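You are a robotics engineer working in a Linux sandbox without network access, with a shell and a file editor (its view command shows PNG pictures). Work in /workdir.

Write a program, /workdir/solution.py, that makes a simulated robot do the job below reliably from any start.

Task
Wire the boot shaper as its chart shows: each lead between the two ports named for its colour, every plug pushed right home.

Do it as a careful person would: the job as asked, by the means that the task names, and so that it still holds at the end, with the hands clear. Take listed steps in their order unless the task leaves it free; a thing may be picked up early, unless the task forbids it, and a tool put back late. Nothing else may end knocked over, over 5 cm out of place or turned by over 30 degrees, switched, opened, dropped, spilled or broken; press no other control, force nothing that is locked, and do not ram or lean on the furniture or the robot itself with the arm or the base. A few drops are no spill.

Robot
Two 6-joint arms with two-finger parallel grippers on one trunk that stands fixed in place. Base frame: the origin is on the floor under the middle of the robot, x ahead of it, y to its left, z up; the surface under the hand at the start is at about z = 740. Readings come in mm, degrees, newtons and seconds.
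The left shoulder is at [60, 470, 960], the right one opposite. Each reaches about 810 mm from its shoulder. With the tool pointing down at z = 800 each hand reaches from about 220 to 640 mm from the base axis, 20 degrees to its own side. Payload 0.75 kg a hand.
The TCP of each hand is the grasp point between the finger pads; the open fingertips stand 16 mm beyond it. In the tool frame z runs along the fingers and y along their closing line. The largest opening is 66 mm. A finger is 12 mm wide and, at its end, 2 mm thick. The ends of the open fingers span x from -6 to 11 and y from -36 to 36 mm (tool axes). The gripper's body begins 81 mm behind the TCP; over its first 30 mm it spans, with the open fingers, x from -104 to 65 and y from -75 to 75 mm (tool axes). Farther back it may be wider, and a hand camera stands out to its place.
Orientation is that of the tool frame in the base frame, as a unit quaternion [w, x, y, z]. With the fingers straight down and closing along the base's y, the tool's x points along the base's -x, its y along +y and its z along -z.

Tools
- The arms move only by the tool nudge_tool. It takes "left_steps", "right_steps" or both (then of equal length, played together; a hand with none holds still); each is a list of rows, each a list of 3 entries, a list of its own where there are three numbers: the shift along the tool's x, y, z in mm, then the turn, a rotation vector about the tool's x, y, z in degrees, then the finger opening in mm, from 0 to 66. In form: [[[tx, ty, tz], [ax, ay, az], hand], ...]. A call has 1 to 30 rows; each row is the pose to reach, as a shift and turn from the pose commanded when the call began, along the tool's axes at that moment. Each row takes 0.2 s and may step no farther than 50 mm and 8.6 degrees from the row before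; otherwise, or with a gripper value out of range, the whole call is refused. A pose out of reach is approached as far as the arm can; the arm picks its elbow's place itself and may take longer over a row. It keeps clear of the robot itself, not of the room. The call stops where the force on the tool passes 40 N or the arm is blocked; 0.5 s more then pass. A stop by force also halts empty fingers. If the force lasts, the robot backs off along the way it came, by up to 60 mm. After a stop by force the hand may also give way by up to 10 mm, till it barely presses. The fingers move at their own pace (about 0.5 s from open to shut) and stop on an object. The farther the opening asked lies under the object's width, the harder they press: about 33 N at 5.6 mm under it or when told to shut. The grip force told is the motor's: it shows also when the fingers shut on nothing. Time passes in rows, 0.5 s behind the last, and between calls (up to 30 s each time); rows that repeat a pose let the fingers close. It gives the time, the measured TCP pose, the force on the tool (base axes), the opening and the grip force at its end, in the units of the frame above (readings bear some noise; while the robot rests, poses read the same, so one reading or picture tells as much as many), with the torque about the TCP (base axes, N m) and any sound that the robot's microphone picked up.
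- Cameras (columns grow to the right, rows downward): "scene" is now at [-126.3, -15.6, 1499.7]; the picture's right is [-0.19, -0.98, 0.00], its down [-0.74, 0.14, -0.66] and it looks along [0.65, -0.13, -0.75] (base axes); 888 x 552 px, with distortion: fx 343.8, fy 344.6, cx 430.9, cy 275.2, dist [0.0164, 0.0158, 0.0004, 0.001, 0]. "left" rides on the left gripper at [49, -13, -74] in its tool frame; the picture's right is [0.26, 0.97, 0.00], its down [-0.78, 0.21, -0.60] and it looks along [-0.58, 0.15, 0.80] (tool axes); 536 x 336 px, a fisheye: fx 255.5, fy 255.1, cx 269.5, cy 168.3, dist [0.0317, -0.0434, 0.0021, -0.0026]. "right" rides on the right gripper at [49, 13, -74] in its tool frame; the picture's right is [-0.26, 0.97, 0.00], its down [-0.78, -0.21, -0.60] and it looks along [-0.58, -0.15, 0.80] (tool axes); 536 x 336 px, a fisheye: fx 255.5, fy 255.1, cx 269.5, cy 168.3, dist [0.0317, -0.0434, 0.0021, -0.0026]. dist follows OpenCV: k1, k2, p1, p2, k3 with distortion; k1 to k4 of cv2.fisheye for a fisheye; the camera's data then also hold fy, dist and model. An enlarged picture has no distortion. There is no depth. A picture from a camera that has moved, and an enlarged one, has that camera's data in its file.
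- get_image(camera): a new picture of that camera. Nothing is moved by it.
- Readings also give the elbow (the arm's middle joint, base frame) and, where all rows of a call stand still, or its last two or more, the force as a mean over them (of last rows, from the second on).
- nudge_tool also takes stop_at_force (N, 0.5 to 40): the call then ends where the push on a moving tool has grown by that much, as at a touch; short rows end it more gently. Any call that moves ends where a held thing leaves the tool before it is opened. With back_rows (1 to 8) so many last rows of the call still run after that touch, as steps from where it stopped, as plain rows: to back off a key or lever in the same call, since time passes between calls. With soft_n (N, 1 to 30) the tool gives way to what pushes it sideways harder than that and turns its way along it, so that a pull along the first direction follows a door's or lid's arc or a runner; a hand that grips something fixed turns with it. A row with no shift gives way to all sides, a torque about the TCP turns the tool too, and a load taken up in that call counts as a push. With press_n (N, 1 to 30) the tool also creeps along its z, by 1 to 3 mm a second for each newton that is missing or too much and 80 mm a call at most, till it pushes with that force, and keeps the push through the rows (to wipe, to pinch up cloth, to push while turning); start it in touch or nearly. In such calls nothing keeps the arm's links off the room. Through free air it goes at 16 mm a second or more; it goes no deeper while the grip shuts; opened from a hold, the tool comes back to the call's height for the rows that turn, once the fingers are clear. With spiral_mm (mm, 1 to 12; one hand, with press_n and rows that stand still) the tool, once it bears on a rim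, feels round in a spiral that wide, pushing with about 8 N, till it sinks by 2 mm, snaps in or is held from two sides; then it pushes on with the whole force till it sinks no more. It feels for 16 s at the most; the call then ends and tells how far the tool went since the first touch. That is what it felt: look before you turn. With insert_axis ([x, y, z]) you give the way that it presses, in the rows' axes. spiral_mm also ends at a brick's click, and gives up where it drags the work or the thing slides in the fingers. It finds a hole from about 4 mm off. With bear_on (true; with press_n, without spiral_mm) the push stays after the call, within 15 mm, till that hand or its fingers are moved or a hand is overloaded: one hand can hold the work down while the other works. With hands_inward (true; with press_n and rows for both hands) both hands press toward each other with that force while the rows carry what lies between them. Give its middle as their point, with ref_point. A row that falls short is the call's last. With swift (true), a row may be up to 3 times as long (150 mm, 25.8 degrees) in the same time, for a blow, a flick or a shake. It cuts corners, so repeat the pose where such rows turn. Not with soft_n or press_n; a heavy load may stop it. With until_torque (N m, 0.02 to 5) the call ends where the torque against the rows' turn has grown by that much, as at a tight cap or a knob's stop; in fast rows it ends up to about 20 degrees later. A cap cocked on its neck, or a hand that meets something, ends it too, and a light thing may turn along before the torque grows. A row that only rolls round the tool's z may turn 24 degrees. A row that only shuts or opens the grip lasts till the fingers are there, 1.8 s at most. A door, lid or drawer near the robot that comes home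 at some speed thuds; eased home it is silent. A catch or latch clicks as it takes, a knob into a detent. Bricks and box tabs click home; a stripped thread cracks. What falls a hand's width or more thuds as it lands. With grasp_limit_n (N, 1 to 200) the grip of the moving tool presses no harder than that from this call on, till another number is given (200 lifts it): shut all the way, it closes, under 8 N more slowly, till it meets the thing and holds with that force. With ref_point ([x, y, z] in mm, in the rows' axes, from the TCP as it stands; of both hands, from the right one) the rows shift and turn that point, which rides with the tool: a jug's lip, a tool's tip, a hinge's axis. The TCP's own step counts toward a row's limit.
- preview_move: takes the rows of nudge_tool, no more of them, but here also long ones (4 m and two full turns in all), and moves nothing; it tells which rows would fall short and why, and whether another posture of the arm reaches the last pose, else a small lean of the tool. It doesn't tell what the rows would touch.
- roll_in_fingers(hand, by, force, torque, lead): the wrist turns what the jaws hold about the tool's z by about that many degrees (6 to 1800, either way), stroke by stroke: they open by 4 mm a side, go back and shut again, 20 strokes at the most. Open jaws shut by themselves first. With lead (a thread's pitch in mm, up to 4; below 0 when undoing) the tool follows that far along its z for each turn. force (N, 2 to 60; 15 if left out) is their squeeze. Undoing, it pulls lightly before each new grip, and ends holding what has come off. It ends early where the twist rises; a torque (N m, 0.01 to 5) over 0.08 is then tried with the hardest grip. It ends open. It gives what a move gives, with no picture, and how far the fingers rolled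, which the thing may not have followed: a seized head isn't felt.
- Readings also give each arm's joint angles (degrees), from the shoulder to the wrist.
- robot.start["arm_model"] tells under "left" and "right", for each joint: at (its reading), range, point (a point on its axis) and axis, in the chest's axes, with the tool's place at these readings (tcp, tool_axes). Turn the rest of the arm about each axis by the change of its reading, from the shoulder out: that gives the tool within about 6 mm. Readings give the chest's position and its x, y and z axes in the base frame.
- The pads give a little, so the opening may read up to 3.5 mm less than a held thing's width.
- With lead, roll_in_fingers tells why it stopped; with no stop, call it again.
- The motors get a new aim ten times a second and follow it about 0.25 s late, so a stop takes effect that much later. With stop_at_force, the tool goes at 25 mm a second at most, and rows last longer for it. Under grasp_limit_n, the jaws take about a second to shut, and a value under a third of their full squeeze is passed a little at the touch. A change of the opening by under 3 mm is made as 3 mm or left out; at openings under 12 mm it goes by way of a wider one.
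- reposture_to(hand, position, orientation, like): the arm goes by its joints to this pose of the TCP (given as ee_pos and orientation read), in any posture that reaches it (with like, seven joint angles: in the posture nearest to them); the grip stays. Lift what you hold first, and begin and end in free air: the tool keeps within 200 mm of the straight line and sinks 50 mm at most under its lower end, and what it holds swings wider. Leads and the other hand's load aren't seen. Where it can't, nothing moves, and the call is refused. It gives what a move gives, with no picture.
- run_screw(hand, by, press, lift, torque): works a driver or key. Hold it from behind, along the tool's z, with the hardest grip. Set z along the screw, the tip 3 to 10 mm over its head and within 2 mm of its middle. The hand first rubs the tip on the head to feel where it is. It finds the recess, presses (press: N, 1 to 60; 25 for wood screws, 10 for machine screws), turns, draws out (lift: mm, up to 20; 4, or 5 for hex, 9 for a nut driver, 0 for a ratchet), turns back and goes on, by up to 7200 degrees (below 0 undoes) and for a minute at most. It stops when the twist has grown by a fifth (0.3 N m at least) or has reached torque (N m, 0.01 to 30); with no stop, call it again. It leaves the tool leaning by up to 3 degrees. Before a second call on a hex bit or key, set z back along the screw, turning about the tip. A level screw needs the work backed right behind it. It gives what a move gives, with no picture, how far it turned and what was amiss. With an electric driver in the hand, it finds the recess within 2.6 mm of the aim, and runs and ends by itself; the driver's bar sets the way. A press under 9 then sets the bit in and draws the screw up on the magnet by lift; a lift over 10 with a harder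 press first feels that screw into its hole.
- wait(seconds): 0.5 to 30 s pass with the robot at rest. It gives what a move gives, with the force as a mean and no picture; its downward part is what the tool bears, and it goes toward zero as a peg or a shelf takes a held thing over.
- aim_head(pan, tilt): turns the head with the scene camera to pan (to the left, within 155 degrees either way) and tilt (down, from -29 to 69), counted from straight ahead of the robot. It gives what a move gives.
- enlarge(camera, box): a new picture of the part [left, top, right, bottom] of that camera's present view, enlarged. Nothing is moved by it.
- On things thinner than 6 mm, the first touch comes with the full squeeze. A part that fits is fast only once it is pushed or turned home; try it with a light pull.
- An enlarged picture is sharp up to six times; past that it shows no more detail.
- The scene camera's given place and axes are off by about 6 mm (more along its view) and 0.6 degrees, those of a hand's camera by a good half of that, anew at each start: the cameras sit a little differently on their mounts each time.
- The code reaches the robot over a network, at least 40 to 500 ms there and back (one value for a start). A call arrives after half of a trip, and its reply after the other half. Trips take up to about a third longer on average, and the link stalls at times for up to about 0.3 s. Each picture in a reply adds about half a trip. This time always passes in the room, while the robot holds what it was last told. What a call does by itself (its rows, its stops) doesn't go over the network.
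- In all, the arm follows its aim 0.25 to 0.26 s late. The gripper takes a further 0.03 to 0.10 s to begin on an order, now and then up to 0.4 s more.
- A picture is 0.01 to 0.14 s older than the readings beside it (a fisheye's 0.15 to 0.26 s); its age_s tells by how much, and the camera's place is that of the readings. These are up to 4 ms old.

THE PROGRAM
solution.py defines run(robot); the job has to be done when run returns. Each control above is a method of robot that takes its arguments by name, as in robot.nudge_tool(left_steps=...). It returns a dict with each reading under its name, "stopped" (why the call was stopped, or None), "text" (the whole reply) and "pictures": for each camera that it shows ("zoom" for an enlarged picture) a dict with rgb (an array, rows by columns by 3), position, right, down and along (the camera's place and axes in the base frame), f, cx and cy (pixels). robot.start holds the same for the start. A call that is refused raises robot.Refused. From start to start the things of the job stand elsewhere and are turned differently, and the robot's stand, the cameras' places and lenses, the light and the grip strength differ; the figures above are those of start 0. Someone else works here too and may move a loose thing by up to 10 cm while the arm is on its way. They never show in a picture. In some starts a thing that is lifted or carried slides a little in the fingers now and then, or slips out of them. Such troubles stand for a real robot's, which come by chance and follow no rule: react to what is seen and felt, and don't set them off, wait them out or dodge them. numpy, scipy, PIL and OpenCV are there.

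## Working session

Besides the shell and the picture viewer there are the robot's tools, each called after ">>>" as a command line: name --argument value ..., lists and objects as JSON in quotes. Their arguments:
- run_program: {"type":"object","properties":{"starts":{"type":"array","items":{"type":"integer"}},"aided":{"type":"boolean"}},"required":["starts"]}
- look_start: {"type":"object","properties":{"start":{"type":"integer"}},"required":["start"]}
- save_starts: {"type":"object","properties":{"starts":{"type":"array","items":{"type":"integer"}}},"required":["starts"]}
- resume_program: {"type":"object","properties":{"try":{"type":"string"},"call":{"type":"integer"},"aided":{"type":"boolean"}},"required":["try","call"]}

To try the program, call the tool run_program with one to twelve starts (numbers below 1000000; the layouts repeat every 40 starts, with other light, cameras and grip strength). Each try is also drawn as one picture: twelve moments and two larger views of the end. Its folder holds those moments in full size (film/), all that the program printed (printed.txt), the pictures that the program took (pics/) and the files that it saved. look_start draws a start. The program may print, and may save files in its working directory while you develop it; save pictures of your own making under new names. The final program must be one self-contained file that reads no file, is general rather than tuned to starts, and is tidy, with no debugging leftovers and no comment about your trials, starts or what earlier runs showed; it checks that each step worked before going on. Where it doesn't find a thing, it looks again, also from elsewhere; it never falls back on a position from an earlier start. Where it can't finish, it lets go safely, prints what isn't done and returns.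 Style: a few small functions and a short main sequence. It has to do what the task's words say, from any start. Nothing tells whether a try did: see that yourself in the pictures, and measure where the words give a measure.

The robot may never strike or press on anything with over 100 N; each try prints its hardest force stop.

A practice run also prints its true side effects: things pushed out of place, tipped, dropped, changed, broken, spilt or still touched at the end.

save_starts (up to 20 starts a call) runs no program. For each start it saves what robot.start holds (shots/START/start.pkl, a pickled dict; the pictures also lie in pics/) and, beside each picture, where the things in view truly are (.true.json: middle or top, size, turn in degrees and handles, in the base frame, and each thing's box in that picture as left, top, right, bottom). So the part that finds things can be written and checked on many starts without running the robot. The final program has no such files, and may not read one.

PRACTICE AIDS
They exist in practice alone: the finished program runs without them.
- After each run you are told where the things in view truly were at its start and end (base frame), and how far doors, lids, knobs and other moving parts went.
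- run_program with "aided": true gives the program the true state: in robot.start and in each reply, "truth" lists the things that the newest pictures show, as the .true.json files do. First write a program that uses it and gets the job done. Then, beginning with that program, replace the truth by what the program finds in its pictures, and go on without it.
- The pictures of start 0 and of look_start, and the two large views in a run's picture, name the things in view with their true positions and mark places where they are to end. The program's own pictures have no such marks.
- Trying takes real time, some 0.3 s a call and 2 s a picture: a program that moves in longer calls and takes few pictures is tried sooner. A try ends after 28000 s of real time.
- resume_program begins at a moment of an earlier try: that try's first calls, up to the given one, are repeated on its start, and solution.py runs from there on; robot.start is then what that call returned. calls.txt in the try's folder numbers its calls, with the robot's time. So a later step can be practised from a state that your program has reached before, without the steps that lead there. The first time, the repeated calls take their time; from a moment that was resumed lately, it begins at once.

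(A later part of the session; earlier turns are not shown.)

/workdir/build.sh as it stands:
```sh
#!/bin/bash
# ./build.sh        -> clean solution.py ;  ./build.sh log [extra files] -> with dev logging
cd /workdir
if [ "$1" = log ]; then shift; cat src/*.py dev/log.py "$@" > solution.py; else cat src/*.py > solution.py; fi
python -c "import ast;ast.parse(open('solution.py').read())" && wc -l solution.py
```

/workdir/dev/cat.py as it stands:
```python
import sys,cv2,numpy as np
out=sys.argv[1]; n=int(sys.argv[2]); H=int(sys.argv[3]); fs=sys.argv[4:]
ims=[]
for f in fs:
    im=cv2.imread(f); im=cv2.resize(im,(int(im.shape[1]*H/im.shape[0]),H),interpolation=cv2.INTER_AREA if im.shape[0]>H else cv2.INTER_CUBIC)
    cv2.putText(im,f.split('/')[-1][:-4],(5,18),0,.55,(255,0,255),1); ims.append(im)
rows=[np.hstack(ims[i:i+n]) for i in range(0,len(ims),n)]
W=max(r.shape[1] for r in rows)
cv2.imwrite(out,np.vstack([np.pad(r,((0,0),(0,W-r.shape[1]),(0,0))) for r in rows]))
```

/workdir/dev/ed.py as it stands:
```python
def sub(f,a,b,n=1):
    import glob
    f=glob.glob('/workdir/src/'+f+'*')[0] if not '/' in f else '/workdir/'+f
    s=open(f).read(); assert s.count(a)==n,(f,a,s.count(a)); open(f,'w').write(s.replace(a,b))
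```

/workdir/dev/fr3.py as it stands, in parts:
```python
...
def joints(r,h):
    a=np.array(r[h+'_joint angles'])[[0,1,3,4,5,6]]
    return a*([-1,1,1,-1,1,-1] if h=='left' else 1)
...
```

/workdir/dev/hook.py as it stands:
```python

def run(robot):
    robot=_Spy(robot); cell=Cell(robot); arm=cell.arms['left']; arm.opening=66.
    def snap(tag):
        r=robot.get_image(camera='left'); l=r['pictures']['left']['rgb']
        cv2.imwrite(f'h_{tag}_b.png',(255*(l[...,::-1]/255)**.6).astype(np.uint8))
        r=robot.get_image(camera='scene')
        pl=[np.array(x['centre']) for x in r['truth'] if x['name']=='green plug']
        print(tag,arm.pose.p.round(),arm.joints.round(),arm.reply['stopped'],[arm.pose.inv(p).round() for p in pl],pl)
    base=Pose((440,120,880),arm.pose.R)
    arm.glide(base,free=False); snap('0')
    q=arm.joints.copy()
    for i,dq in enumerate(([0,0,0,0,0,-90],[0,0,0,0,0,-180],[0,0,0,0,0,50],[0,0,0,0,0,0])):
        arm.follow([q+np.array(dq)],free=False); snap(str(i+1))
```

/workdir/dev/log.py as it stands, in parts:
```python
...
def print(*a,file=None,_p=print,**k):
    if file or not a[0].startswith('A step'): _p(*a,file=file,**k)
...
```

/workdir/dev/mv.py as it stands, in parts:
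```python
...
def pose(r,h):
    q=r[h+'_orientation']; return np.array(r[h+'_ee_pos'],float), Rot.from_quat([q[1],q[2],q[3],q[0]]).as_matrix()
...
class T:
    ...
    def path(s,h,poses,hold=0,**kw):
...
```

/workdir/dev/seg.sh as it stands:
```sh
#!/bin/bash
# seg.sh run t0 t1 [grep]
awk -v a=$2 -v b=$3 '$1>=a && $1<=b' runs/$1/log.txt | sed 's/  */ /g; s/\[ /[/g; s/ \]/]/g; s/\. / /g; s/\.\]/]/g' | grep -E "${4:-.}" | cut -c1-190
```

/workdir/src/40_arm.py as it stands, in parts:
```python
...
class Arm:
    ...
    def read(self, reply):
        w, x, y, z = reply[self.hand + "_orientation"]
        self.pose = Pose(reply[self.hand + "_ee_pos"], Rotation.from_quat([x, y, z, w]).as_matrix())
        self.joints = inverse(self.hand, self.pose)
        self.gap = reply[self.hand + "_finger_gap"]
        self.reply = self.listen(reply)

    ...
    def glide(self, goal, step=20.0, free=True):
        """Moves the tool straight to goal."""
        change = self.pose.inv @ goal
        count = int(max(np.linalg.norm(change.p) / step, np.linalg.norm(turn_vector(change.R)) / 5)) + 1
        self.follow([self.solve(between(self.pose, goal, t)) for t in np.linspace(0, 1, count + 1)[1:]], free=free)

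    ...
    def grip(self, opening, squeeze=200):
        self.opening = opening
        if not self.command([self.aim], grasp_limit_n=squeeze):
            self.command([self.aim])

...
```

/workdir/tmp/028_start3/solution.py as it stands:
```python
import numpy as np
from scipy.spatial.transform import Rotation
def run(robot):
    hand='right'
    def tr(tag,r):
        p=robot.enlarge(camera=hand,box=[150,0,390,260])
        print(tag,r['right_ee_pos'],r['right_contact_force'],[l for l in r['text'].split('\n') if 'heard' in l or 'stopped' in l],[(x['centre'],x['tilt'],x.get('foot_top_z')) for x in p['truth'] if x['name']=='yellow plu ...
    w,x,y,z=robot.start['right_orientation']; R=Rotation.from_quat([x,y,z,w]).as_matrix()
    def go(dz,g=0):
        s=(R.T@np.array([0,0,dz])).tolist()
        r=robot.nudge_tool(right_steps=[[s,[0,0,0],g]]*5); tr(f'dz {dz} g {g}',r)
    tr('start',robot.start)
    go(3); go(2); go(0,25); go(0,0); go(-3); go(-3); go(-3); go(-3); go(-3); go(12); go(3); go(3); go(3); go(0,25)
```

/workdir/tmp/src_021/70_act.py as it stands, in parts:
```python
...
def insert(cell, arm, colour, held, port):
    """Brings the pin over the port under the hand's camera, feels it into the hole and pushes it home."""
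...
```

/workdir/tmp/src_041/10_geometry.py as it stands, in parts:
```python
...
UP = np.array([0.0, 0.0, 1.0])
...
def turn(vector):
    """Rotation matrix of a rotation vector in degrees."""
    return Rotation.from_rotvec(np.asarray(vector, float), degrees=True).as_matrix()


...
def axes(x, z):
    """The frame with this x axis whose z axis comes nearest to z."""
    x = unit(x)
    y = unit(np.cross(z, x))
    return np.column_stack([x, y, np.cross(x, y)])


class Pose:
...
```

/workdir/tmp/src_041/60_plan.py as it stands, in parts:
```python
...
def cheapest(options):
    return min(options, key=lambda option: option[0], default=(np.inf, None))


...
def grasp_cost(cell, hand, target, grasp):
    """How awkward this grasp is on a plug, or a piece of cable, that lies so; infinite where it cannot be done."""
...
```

>>> resume_program --try "042_start84" --call 221 --aided true

```text
start 84: the program ran to its end; ended at 506 s after 16 calls; force stops 1, the hardest at 40 N; side effects: green lead b is still touched; green lead is still touched; picture: runs/044_start84/film.png
truly, at the start (base frame, mm): red lead middle [493.0, 268.0, 743.0]; red plug middle [416.0, 393.0, 747.0], turned -32.0 degrees; red plug middle [505.0, 111.0, 747.0], turned -100.0 degrees; green lead middle [402.0, -261.0, 744.0]; green plug middle [368.0, -117.0, 746.0], turned -173.0 degrees; green plug middle [343.0, -396.0, 746.0], turned -165.0 degrees; black lead middle [363.0, 196.0, 743.0]; black plug middle [339.0, 343.0, 746.0], turned -26.0 degrees; black plug middle [287.0, 68.0, 746.0], turned -175.0 degrees; yellow lead middle [358.0, -346.0, 743.0]; yellow plug middle [316.0, -205.0, 746.0], turned -12.0 degrees; yellow plug middle [307.0, -485.0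, 746.0], turned -177.0 degrees; blue lead middle [521.0, -176.0, 743.0]; blue plug middle [493.0, -21.0, 747.0], turned -76.0 degrees; blue plug middle [530.0, -314.0, 747.0], turned -103.0 degrees
truly, at the end (base frame, mm): red lead middle [560.0, 224.0, 808.0]; red plug middle [464.0, 332.0, 750.0], turned 19.0 degrees; red plug middle [582.0, 112.0, 789.0], turned 177.0 degrees; green lead middle [479.0, 133.0, 884.0]; green plug middle [578.0, 59.0, 799.0], turned 80.0 degrees; green plug middle [469.0, 134.0, 939.0], turned 0.0 degrees; black lead middle [363.0, 196.0, 743.0]; black plug middle [339.0, 343.0, 746.0], turned -26.0 degrees; black plug middle [287.0, 68.0, 746.0], turned -175.0 degrees; yellow lead middle [358.0, -346.0, 743.0]; yellow plug middle [316.0, -205.0, 746.0], turned -24.0 degrees; yellow plug middle [307.0, -485.0, 746.0], turned 166.0 degrees; blue lead middle [520.0, -174.0, 743.0]; blue plug middle [494.0, -17.0, 747.0], turned -143.0 degrees; blue plug middle [530.0, -314.0, 747.0], turned -64.0 degrees; spares box lid flap middle [472.0, -677.0, 741.0], turned to 0.0 degrees (shut 90.0, open 0.0)
truly, parts that move: spares box lid flap turns from 90 (shut) to 0 (open) degrees: 0 at the start, 0 to 0 on the way, 0 at the end
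0 [442. 123. 877.] [-42.  36.  72.  -0.  70. 109.] None [array([ 89., 125.,  82.]), array([ 19.,  -3., -58.])] [array([582.,  56., 799.]), array([456., 136., 935.])]
1 [443. 123. 875.] [-42.  37.  71.  -0.  71.  18.] None [array([-125.,   86.,   79.]), array([ 20.,  -4., -58.])] [array([582.,  56., 799.]), array([429., 139., 932.])]
2 [443. 123. 874.] [-42.  36.  72.  -0.  70. -72.] None [array([ -86., -126.,   79.]), array([ 21., -15., -59.])] [array([582.,  56., 799.]), array([431., 101., 933.])]
3 [448. 123. 878.] [-42.  36.  71.  -0.  70. 158.] None [array([141.,  16.,  86.]), array([ 20.,   3., -59.])] [array([579.,  58., 799.]), array([464., 116., 938.])]
4 [454. 124. 878.] [-41.  36.  71.   0.  69. 109.] None [array([ 72., 113.,  89.]), array([ 19.,   3., -60.])] [array([578.,  59., 799.]), array([469., 134., 939.])]
```

```bash
cd /workdir; python - <<'E'
s=open('dev/hook.py').read()
i=s.index("    q=arm.joints.copy()")
s=s[:i]+'''    for i,(r,o) in enumerate((((0,-35,0),66),((0,-60,0),66),((0,-60,0),10),((0,-60,0),66),((0,0,0),66))):
        arm.opening=o
        try: arm.glide(base@Pose(R=turn(r)),free=False); arm.grip(o)
        except Trouble as e: print(e)
        print(arm.pose.R[2].round(2)); snap(str(i+1))
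'''
s=s.replace("base=Pose((440,120,880),arm.pose.R)","base=Pose((440,120,880),axes((-1,0,0),-UP))")
open('dev/hook.py','w').write(s)
E
./build.sh log dev/hook.py; R=runs/044_start84; python dev/cat.py tmp/m.png 3 300 $R/h_?_b.png
```

```text
1860 solution.py
```

View /workdir/tmp/m.png

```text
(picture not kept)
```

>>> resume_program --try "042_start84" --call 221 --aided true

```text
start 84: the program crashed; ended at 494 s after 6 calls; force stops 1, the hardest at 40 N; side effects: green lead b is still touched; green lead is still touched; picture: runs/045_start84/film.png
truly, at the start (base frame, mm): red lead middle [493.0, 268.0, 743.0]; red plug middle [416.0, 393.0, 747.0], turned -32.0 degrees; red plug middle [505.0, 111.0, 747.0], turned -100.0 degrees; green lead middle [402.0, -261.0, 744.0]; green plug middle [368.0, -117.0, 746.0], turned -173.0 degrees; green plug middle [343.0, -396.0, 746.0], turned -165.0 degrees; black lead middle [363.0, 196.0, 743.0]; black plug middle [339.0, 343.0, 746.0], turned -26.0 degrees; black plug middle [287.0, 68.0, 746.0], turned -175.0 degrees; yellow lead middle [358.0, -346.0, 743.0]; yellow plug middle [316.0, -205.0, 746.0], turned -12.0 degrees; yellow plug middle [307.0, -485.0, 746.0], turned -177.0 degrees; blue lead middle [521.0, -176.0, 743.0]; blue plug middle [493.0, -21.0, 747.0], turned -76.0 degrees; blue plug middle [530.0, -314.0, 747.0], turned -103.0 degrees
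truly, at the end (base frame, mm): red lead middle [560.0, 224.0, 808.0]; red plug middle [464.0, 332.0, 750.0], turned 19.0 degrees; red plug middle [582.0, 112.0, 789.0], turned 177.0 degrees; green lead middle [460.0, 125.0, 879.0]; green plug middle [579.0, 59.0, 798.0], turned 79.0 degrees; green plug middle [373.0, 137.0, 928.0], turned 169.0 degrees; black lead middle [363.0, 196.0, 743.0]; black plug middle [339.0, 343.0, 746.0], turned -26.0 degrees; black plug middle [287.0, 68.0, 746.0], turned -175.0 degrees; yellow lead middle [358.0, -346.0, 743.0]; yellow plug middle [316.0, -205.0, 746.0], turned -24.0 degrees; yellow plug middle [307.0, -485.0, 746.0], turned 166.0 degrees; blue lead middle [520.0, -174.0, 743.0]; blue plug middle [494.0, -17.0, 747.0], turned -143.0 degrees; blue plug middle [530.0, -314.0, 747.0], turned -64.0 degrees; spares box lid flap middle [472.0, -677.0, 741.0], turned to 0.0 degrees (shut 90.0, open 0.0)
truly, parts that move: spares box lid flap turns from 90 (shut) to 0 (open) degrees: 0 at the start, 0 to 0 on the way, 0 at the end
0 [443. 119. 876.] [-42.  38.  69.  -0.  73. -41.] None [array([-137.,  -58.,   79.]), array([ 29.,  20., -84.])] [array([579.,  58., 798.]), array([414., 140., 959.])]
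Traceback (most recent call last):
  File "solution.py", line 1860, in run
    print(arm.pose.R[2].round(2)); snap(str(i+1))
    ~~~~~^^^^^^^^^^^^^^^^^^^^^^^^
  File "solution.py", line 1830, in print
    if file or not a[0].startswith('A step'): _p(*a,file=file,**k)
                   ^^^^^^^^^^^^^^^
AttributeError: 'numpy.ndarray' object has no attribute 'startswith'
```

```bash
cd /workdir; sed -i 's/print(arm.pose.R\[2\].round(2)); //; s/except Trouble as e: print(e)/except Trouble as e: print(str(e))/' dev/hook.py; ./build.sh log dev/hook.py
```

```text
1860 solution.py
```

>>> resume_program --try "042_start84" --call 221 --aided true

```text
start 84: the program ran to its end; ended at 513 s after 24 calls; force stops 1, the hardest at 40 N; side effects: green lead is still touched; picture: runs/046_start84/film.png
truly, at the start (base frame, mm): red lead middle [493.0, 268.0, 743.0]; red plug middle [416.0, 393.0, 747.0], turned -32.0 degrees; red plug middle [505.0, 111.0, 747.0], turned -100.0 degrees; green lead middle [402.0, -261.0, 744.0]; green plug middle [368.0, -117.0, 746.0], turned -173.0 degrees; green plug middle [343.0, -396.0, 746.0], turned -165.0 degrees; black lead middle [363.0, 196.0, 743.0]; black plug middle [339.0, 343.0, 746.0], turned -26.0 degrees; black plug middle [287.0, 68.0, 746.0], turned -175.0 degrees; yellow lead middle [358.0, -346.0, 743.0]; yellow plug middle [316.0, -205.0, 746.0], turned -12.0 degrees; yellow plug middle [307.0, -485.0, 746.0], turned -177.0 degrees; blue lead middle [521.0, -176.0, 743.0]; blue plug middle [493.0, -21.0, 747.0], turned -76.0 degrees; blue plug middle [530.0, -314.0, 747.0], turned -103.0 degrees
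truly, at the end (base frame, mm): red lead middle [560.0, 224.0, 808.0]; red plug middle [464.0, 332.0, 750.0], turned 19.0 degrees; red plug middle [582.0, 112.0, 789.0], turned 177.0 degrees; green lead middle [461.0, 84.0, 878.0]; green plug middle [581.0, 56.0, 799.0], turned 79.0 degrees; green plug middle [415.0, 113.0, 932.0], turned 153.0 degrees; black lead middle [363.0, 196.0, 743.0]; black plug middle [339.0, 343.0, 746.0], turned -26.0 degrees; black plug middle [287.0, 68.0, 746.0], turned -175.0 degrees; yellow lead middle [358.0, -346.0, 743.0]; yellow plug middle [316.0, -205.0, 746.0], turned -24.0 degrees; yellow plug middle [307.0, -485.0, 746.0], turned 166.0 degrees; blue lead middle [520.0, -174.0, 743.0]; blue plug middle [494.0, -17.0, 747.0], turned -143.0 degrees; blue plug middle [530.0, -314.0, 747.0], turned -64.0 degrees; spares box lid flap middle [472.0, -677.0, 741.0], turned to 0.0 degrees (shut 90.0, open 0.0)
truly, parts that move: spares box lid flap turns from 90 (shut) to 0 (open) degrees: 0 at the start, 0 to 0 on the way, 0 at the end
0 [443. 119. 876.] [-42.  38.  69.  -0.  73. -41.] None [array([-137.,  -58.,   79.]), array([ 29.,  20., -84.])] [array([579.,  58., 798.]), array([414., 140., 959.])]
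1 [446. 118. 877.] [-53.  27.  95.  43.  43. -80.] None [array([-63., -59., 141.]), array([ 30.,  19., -84.])] [array([579.,  59., 798.]), array([373., 137., 928.])]
2 [445. 119. 878.] [ -59.   30.  106.   88.   49. -126.] None [array([  2., -62., 154.]), array([ 31.,  19., -85.])] [array([579.,  58., 799.]), array([356., 138., 893.])]
3 [444. 123. 878.] [ -59.   30.  106.   86.   49. -126.] None [array([  0., -71., 158.]), array([ 48., -11., -60.])] [array([582.,  56., 799.]), array([368., 110., 866.])]
4 [444. 123. 879.] [ -59.   29.  106.   87.   49. -126.] None [array([  2., -70., 159.]), array([ 49., -11., -59.])] [array([582.,  56., 799.]), array([368., 110., 866.])]
5 [444. 123. 877.] [-42.  38.  69.   0.  74. -44.] None [array([-136.,  -71.,   78.]), array([ 29.,  -9., -55.])] [array([581.,  56., 799.]), array([415., 113., 932.])]
```

```bash
cd /workdir; cp -r src tmp/src_042; python - <<'E'
import sys; sys.path.insert(0,'dev')
from ed import sub
sub('60','''        """The cost, hand and grasp of the cheapest workable grasp of each kind."""
''','''        """The cost, hand and grasp of the cheapest workable grasp of each kind.

        A hand that is turned round, and the more so an upright one, may hook its camera into a fastened lead's arch.
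        """
''')
sub('60','''                kinds[kind] = cheapest([best, (grasp_cost(self.cell, hand, target, grasp), hand, grasp)])
''','''                hooking = 7 * (grasp.tilt - 47) if grasp.turned and self.anchor is not None else 0
                kinds[kind] = cheapest([best, (grasp_cost(self.cell, hand, target, grasp) + hooking, hand, grasp)])
''')
sub('60','''                    total += 60 * (self.anchor is not None and grasp.turned > 0)
''','')
E
awk 'length>120' src/*.py; dev/seg.sh 042_start96 195 240 | cut -c1-180 | grep -v conf
```

```text
 198.8 port v021 LEFT FORM PROBE off [15 11.2 -1.5] exp [8.8 17.6 -2.9] -45:2.94 11:4.64 10:4.64 65:3.60 65:3.64
 198.8 look v022 pad [-2.1 1.4 3.6] tilt 58 rot [3 -3 1] [100 89 100] disc d [-1.9 -1.6 0.9] 100 tip [-98.3 44.8] gap 72.7 pr 72.7 lean [12 -2] tz []
 204.8 look v023 pad [-1.5 0.9 3.7] tilt 58 rot [3 -3 1] [100 96 95] disc d [-5.1 0.3 4.3] 100 tip [-5.4 0.8] gap 21.6 pr 21.6 lean [1 0] tz [(818, 1)]
 206.8 look v024 pad [-1.8 1 3.8] tilt 58 rot [4 -3 1] [100 98 89] disc d [-0.4 0.1 0] 100 tip [1.6 -2.1] gap 16.5 pr 16.9 lean [0 0] tz [(813, 1)]
 208.6 look v025 pad [-1.6 0.8 3.6] tilt 58 rot [4 -3 1] [100 99 90] disc d [-0.3 0.3 -0.1] 100 tip [-1.9 -0] gap 15.6 pr 15.6 lean [0 0] tz [(813, 0)]
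 210.3 look v026 pad [-1.5 0.9 3.6] tilt 58 rot [4 -3 1] [100 99 95] disc d [0.1 -0.3 0.1] 100 tip [0.2 -0.3] gap 17.8 pr 17.9 lean [-1 0] tz [(815, 1)]
 213.4 move 6 [529.4 303.6 823.6] err [3.7 1.3 7.6] rot [-0.3 -1.1 -0.1] sag [0.1 -1.2 -0.4 0.3 0 -0] touch
 216.1 push [0 0 -6] err [3.7 1.1 7.6] F [-4.5, 2.9, 2.4] g 11.2
 216.1 look v027 pad [-1.4 1.1 3.6] tilt 60 rot [5 -5 1] [100 96 87] disc d [-0 0.2 -0.2] 100 tip [3 0.7] gap 14.0 pr 15.1 lean [2 0] tz [(811, 3)]
 217.9 look v028 pad [-1.3 1.1 3.2] tilt 60 rot [5 -5 0] [100 99 91] disc d [0.2 0.5 0.4] 100 tip [1.2 0.9] gap 18.8 pr 19.3 lean [0 0] tz [(816, 1)]
 219.8 look v029 pad [-1.3 0.8 3] tilt 60 rot [5 -5 0] [100 98 91] disc d [-0.6 -0.2 -0.1] 100 tip [0.6 0.6] gap 18.7 pr 19.0 lean [0 0] tz [(816, 1)]
 225.6 push [0 0 -6] err [0.8 0.4 -0.8] F [-6.8, 4.1, 1.1] g 11.2
 225.6 look v030 pad [-1.5 1 3.5] tilt 59 rot [5 -4 1] [100 86 67] disc d [0.4 0.6 0.1] 100 tip [1.5 0.3] gap 5.0 pr 5.3 lean [-1 0] tz [(802, 1)]
 225.6 ENTERED True az 0 q [-31 32 121 128 40 -158]
 229.3 ! heard: snap
 229.3 push [0 -1 -15] err [-0.2 0.1 -2.7] F [-4.9, 0.7, 1.3] g 11.2
 230.6 look v031 pad [1.9 -0.1 2.9] tilt 66 rot [6 -11 -3] [28 0 20] disc d [0.1 0.4 -0.2] 100 tip [-2.6 0.4] gap 3.1 pr 3.1 lean [6 -3] tz [(797, 1)]
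 232.6 grip 25 200 -> 25.2 0.1 [527 302.9 810.2]
 234.7 RECOVER Trouble('the plug or the port is not to be seen')
 236.0 grip 29 200 -> 29.2 0.1 [480.1 300.1 838.3]
 238.1 TROUBLE Trouble('the plug or the port is not to be seen')
```

```bash
cd /workdir; dev/seg.sh 042_start87 560 960 "SURVEY|SEARCH|PLAN|TROUBLE|INSERTED|UNPLUG|DRAWN|NECK|sight" | cut -c1-170; dev/seg.sh 042_start85 170 480 "SURVEY|PLAN|TROUBLE|INSERTED|UNPLUG|covered" | cut -c1-170
```

```text
 593.9 INSERTED RIGHT FORM PROBE True true [438, -80, 748]t83 [579, -134, 797]t0
 602.8 SURVEY v075 blue (513,-56,748 y36 p-0) | true [582, -12, 789]t1 [534, -54, 748]t81
 602.8 PLAN right (513,-56,748 y36 p-0) t55/0 c13 -> RIGHT FORM HEAT
 615.7 sight v076 (554,-56,738 y35 p1) d [40.8 0.7 -10] [18 35 64]
 620.6 TROUBLE Trouble('it is not where it was seen')
 631.2 SURVEY v077 blue | true [582, -12, 789]t1 [534, -54, 748]t81
 638.5 SEARCH v078 blue | true [582, -12, 789]t1 [534, -54, 748]t81
 645.2 SEARCH v079 blue | true [582, -12, 789]t1 [534, -54, 748]t81
 657.6 SEARCH v080 blue | true [582, -12, 789]t1 [534, -54, 748]t81
 667.7 SEARCH v081 blue | true [582, -12, 789]t1 [534, -54, 748]t81
 667.7 TROUBLE Trouble('no way to take the blue lead')
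 673.7 SURVEY v082 blue | true [582, -12, 789]t1 [534, -54, 748]t81
 681.4 SEARCH v083 blue | true [582, -12, 789]t1 [534, -54, 748]t81
 687.9 SEARCH v084 blue | true [582, -12, 789]t1 [534, -54, 748]t81
 700.4 SEARCH v085 blue | true [582, -12, 789]t1 [534, -54, 748]t81
 710.4 SEARCH v086 blue | true [582, -12, 789]t1 [534, -54, 748]t81
 710.4 TROUBLE Trouble('no way to take the blue lead')
 716.4 SURVEY v087 blue | true [582, -12, 789]t1 [534, -54, 748]t81
 723.9 SEARCH v088 blue | true [582, -12, 789]t1 [534, -54, 748]t81
 730.5 SEARCH v089 blue (530,-68,748 y72 p-0) | true [582, -12, 789]t1 [534, -54, 748]t81
 738.6 PLAN right (530,-68,748 y72 p-0) t55/0 c64 -> RIGHT FORM HEAT
 749.4 sight v090 (533,-58,752 y88 p-16) d [2.8 9.3 4.7] [88 100 82]
 753.8 TROUBLE Trouble('there is no room for the hand')
 764.9 UNPLUG blue HEAT R left -25
 857.0 DRAWN False
 857.0 NECK
 878.1 TROUBLE Trouble('the plug will not come out of HEAT R')
 887.5 SURVEY v115 blue (513,-58,748 y-48 p-0) | true [582, -12, 789]t1 [534, -54, 748]t81
 887.5 PLAN right (513,-58,748 y-48 p-0) t55/0 c26 -> RIGHT FORM HEAT
 899.3 sight v116 (538,-67,753 y-67 p-22) d [25.6 -8.9 5.6] [48 0 -99]
 904.6 TROUBLE Trouble('it is not where it was seen')
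 913.9 SURVEY v117 yellow (442,-79,746 y156 p0) | true [440, -80, 748]t83 [579, -134, 797]t0
 913.9 PLAN right (442,-79,746 y156 p0) t90/0 c0 -> (386,-86,747 y121 p10) PROBE R
 923.2 sight v118 (444,-84,747 y157 p-4) d [1.8 -4.9 1.5] [100 99 98]
 926.2 sight v119 (443,-82,747 y158 p-7) d [-1.1 1.6 -0.3] [100 100 99]
 186.8 INSERTED LEFT FORM PROBE True true [528, 334, 797]t2 [441, 196, 747]t88
 196.4 covered {'LEFT FORM HEAT': 'green', 'PROBE L': 'red'} red WAY green
 196.4 SURVEY v024 green (446,199,746 y-138 p0) | true [529, 334, 797]t1 [441, 196, 747]t88
 196.4 PLAN left (446,199,746 y-138 p0) t90/0 c0 -> (383,241,746 y-148 p0) 
 243.1 covered {'LEFT FORM HEAT': 'green', 'PROBE L': 'red'} red WAY green
 243.1 SURVEY v027 green (381,246,746 y-156 p0) | true [529, 334, 797]t1 [378, 241, 746]t90
 243.1 PLAN left (381,246,746 y-156 p0) t90/0 c0 -> (424,214,746 y-131 p0) 
 290.2 covered {'LEFT FORM HEAT': 'green', 'PROBE L': 'red'} red WAY green
 290.2 SURVEY v030 green (425,217,746 y-138 p0) | true [529, 334, 797]t1 [424, 211, 746]t90
 290.2 PLAN left (425,217,746 y-138 p0) t90/0 c0 -> (357,245,746 y-151 p0) 
 339.1 covered {'LEFT FORM HEAT': 'green', 'PROBE L': 'red'} red WAY green
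 339.1 SURVEY v033 green (360,250,746 y-174 p0) | true [529, 334, 797]t0 [359, 244, 746]t90
 339.1 PLAN left (360,250,746 y-174 p0) t90/0 c0 -> (400,214,746 y-136 p0) 
 386.4 covered {'PROBE L': 'red'} red 
 386.4 SURVEY v036 red | true [532, 212, 789]t0 [534, 253, 747]t90
 427.2 TROUBLE Trouble('no way to take the red lead')
 433.4 covered {'PROBE L': 'red'} red 
 433.4 SURVEY v041 red | true [532, 212, 789]t0 [534, 253, 747]t90
 474.1 TROUBLE Trouble('no way to take the red lead')
```

```bash
cd /workdir; for a in "042_start87 blue" "042_start85 red" "042_start69 blue" "041_start78 blue" "040_start55 blue" "039_start45 ."; do set -- $a; echo "== $1"; awk '/SURVEY/{c=$4} /SURVEY|PLAN|INSERTED|UNPLUG /{print c, $0} /UNPLUG /{exit}' runs/$1/log.txt | grep "^$2" | sed 's/  */ /g' | head -7 | cut -c1-175; done
```

```text
== 042_start87
blue 433.9 SURVEY v050 blue (519,-198,748 y-84 p0) (508,77,748 y90 p0) | true [511, 86, 747]t90 [525, -210, 747]t90
blue 433.9 PLAN left (508,77,748 y90 p0) t90/0 c22 -> (450,454,748 y81 p10) HEAT R
blue 528.0 INSERTED HEAT R True true [582, -12, 789]t1 [540, -60, 749]t79
blue 602.8 SURVEY v075 blue (513,-56,748 y36 p-0) | true [582, -12, 789]t1 [534, -54, 748]t81
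blue 602.8 PLAN right (513,-56,748 y36 p-0) t55/0 c13 -> RIGHT FORM HEAT
blue 631.2 SURVEY v077 blue | true [582, -12, 789]t1 [534, -54, 748]t81
blue 673.7 SURVEY v082 blue | true [582, -12, 789]t1 [534, -54, 748]t81
== 042_start85
red 12.9 SURVEY v003 red (457,436,748 y96 p0) (477,159,748 y-84 p0) | true [458, 447, 747]t90 [481, 152, 747]t90
red 12.9 PLAN left (457,436,748 y96 p0) t90/0 c13 -> (288,628,748 y112 p10) HEAT L
red 92.7 INSERTED HEAT L True true [532, 212, 789]t1 [534, 253, 748]t87
red 386.4 SURVEY v036 red | true [532, 212, 789]t0 [534, 253, 747]t90
red 433.4 SURVEY v041 red | true [532, 212, 789]t0 [534, 253, 747]t90
red 480.2 SURVEY v046 red | true [532, 212, 789]t0 [534, 253, 747]t90
red 527.0 UNPLUG red HEAT L left 5
== 042_start69
blue 310.4 SURVEY v048 blue (478,-322,748 y-72 p0) (395,-58,748 y108 p0) | true [393, -51, 747]t90 [482, -333, 747]t90
blue 310.4 PLAN right (478,-322,748 y-72 p0) t72/0 c22 -> (292,-496,748 y-103 p10) HEAT R
blue 394.0 INSERTED HEAT R True true [439, -33, 747]t90 [482, -62, 789]t1
blue 507.4 SURVEY v074 blue (437,-42,748 y78 p0) | true [439, -33, 747]t90 [482, -62, 789]t0
blue 507.4 PLAN right (437,-42,748 y78 p0) t72/0r45 c108 -> (336,-198,748 y-112 p-0) 
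blue 565.6 SURVEY v077 blue (438,-41,748 y96 p0) | true [435, -30, 748]t90 [482, -62, 789]t0
blue 565.6 PLAN left (438,-41,748 y96 p0) t90/0r-24 c86 -> (292,-50,748 y176 p0) 
== 041_start78
blue 11.5 SURVEY v003 blue (429,-193,748 y-90 p0) (421,78,748 y90 p0) | true [437, 92, 747]t90 [446, -204, 747]t90
blue 11.5 PLAN right (429,-193,748 y-90 p0) t90/0 c0 -> (276,-372,748 y-123 p10) HEAT R
blue 84.4 INSERTED HEAT R True true [547, -29, 747]t90 [532, 38, 789]t1
blue 244.8 SURVEY v038 blue (559,-38,748 y-24 p0) | true [568, -35, 748]t92 [532, 38, 789]t0
blue 244.8 SURVEY v039 blue (559,-38,748 y-24 p0) | true [568, -35, 748]t92 [532, 38, 789]t0
blue 244.8 SURVEY v040 blue (559,-38,748 y-24 p0) | true [568, -35, 748]t92 [532, 38, 789]t0
blue 244.8 UNPLUG blue HEAT R right 25
== 040_start55
blue 12.1 SURVEY v003 blue (435,-397,748 y-90 p0) (440,-120,748 y90 p0) | true [431, -114, 747]t90 [423, -409, 747]t90
blue 12.1 PLAN right (435,-397,748 y-90 p0) t55/0 c0 -> HEAT R
blue 68.4 INSERTED HEAT R True true [453, -79, 747]t90 [582, -62, 789]t1
blue 144.7 SURVEY v025 blue | true [455, -74, 747]t90 [582, -62, 789]t1
blue 185.2 SURVEY v030 blue | true [455, -74, 747]t90 [582, -62, 789]t1
blue 225.6 SURVEY v035 blue | true [455, -74, 747]t90 [582, -62, 789]t1
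blue 267.2 UNPLUG blue HEAT R right 10
== 039_start45
red 13.2 SURVEY v003 red (469,437,748 y96 p0) (489,158,748 y-84 p0) | true [458, 447, 747]t90 [481, 152, 747]t90
red 13.2 PLAN left (469,437,748 y96 p0) t90/0 c13 -> (302,625,748 y112 p10) HEAT L
red 125.0 INSERTED HEAT L True true [532, 212, 789]t1 [478, 241, 747]t90
green 134.8 SURVEY v023 green (334,-239,746 y-78 p0) (275,34,746 y102 p0) | true [283, 40, 746]t90 [345, -233, 746]t90
green 134.8 PLAN left (275,34,746 y102 p0) t72/0 c0 -> (377,267,747 y100 p10) PROBE L
green 214.7 INSERTED PROBE L True true [532, 156, 797]t1 [416, 23, 751]t69
green 224.1 SURVEY v033 green (420,25,746 y-132 p0) | true [532, 156, 797]t1 [416, 23, 751]t69
```

```bash
cd /workdir && cat build.sh && ./build.sh && wc -l solution.py && awk 'length>120' solution.py | head && python -c "import ast;ast.parse(open('solution.py').read())" && ls src tmp | head -60
```

```text
#!/bin/bash
# ./build.sh        -> clean solution.py ;  ./build.sh log [extra files] -> with dev logging
cd /workdir
if [ "$1" = log ]; then shift; cat src/*.py dev/log.py "$@" > solution.py; else cat src/*.py > solution.py; fi
python -c "import ast;ast.parse(open('solution.py').read())" && wc -l solution.py
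1693 solution.py
1693 solution.py
src:
10_geometry.py
20_fit.py
30_seeing.py
40_arm.py
50_cell.py
60_plan.py
70_act.py
90_main.py

tmp:
028_start3
a.png
b.png
blue.png
e.py
e1.py
e2.py
e3.py
e4.py
first.pkl
green.png
m.png
m0.png
m24.png
m4.png
m8.png
o.png
own.pkl
p1.txt
p2.txt
plans.pkl
ports.pkl
ports2.pkl
q.py
r.png
rigs.pkl
rigs2.pkl
s.png
src_018
src_021
src_023
src_025
src_027
src_030
src_032
src_033
src_034
src_036
src_039
src_040
src_041
src_042
src_pre_tidy
states.pkl
t.py
t48.pkl
t49.pkl
va.py
yellow.png
```

```bash
cd /workdir && grep -n "truth\|open(\|pickle\|log(" solution.py | head -20; diff -r src tmp/src_042
```

```text
296:    grey = np.log(ndimage.gaussian_filter(view.rgb.mean(2), 0.7) + 8)
318:    return -0.6 * np.log(top) - np.ptp(rgb, axis=-1) / top if colour == "black" else tint(rgb, colour) / top
diff -r src/60_plan.py tmp/src_042/60_plan.py
170,173c170
<         """The cost, hand and grasp of the cheapest workable grasp of each kind.
< 
<         A hand that is turned round, and the more so an upright one, may hook its camera into a fastened lead's arch.
<         """
---
>         """The cost, hand and grasp of the cheapest workable grasp of each kind."""
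179,180c176
<                 hooking = 7 * (grasp.tilt - 47) if grasp.turned and self.anchor is not None else 0
<                 kinds[kind] = cheapest([best, (grasp_cost(self.cell, hand, target, grasp) + hooking, hand, grasp)])
---
>                 kinds[kind] = cheapest([best, (grasp_cost(self.cell, hand, target, grasp), hand, grasp)])
276a273
>                     total += 60 * (self.anchor is not None and grasp.turned > 0)
```

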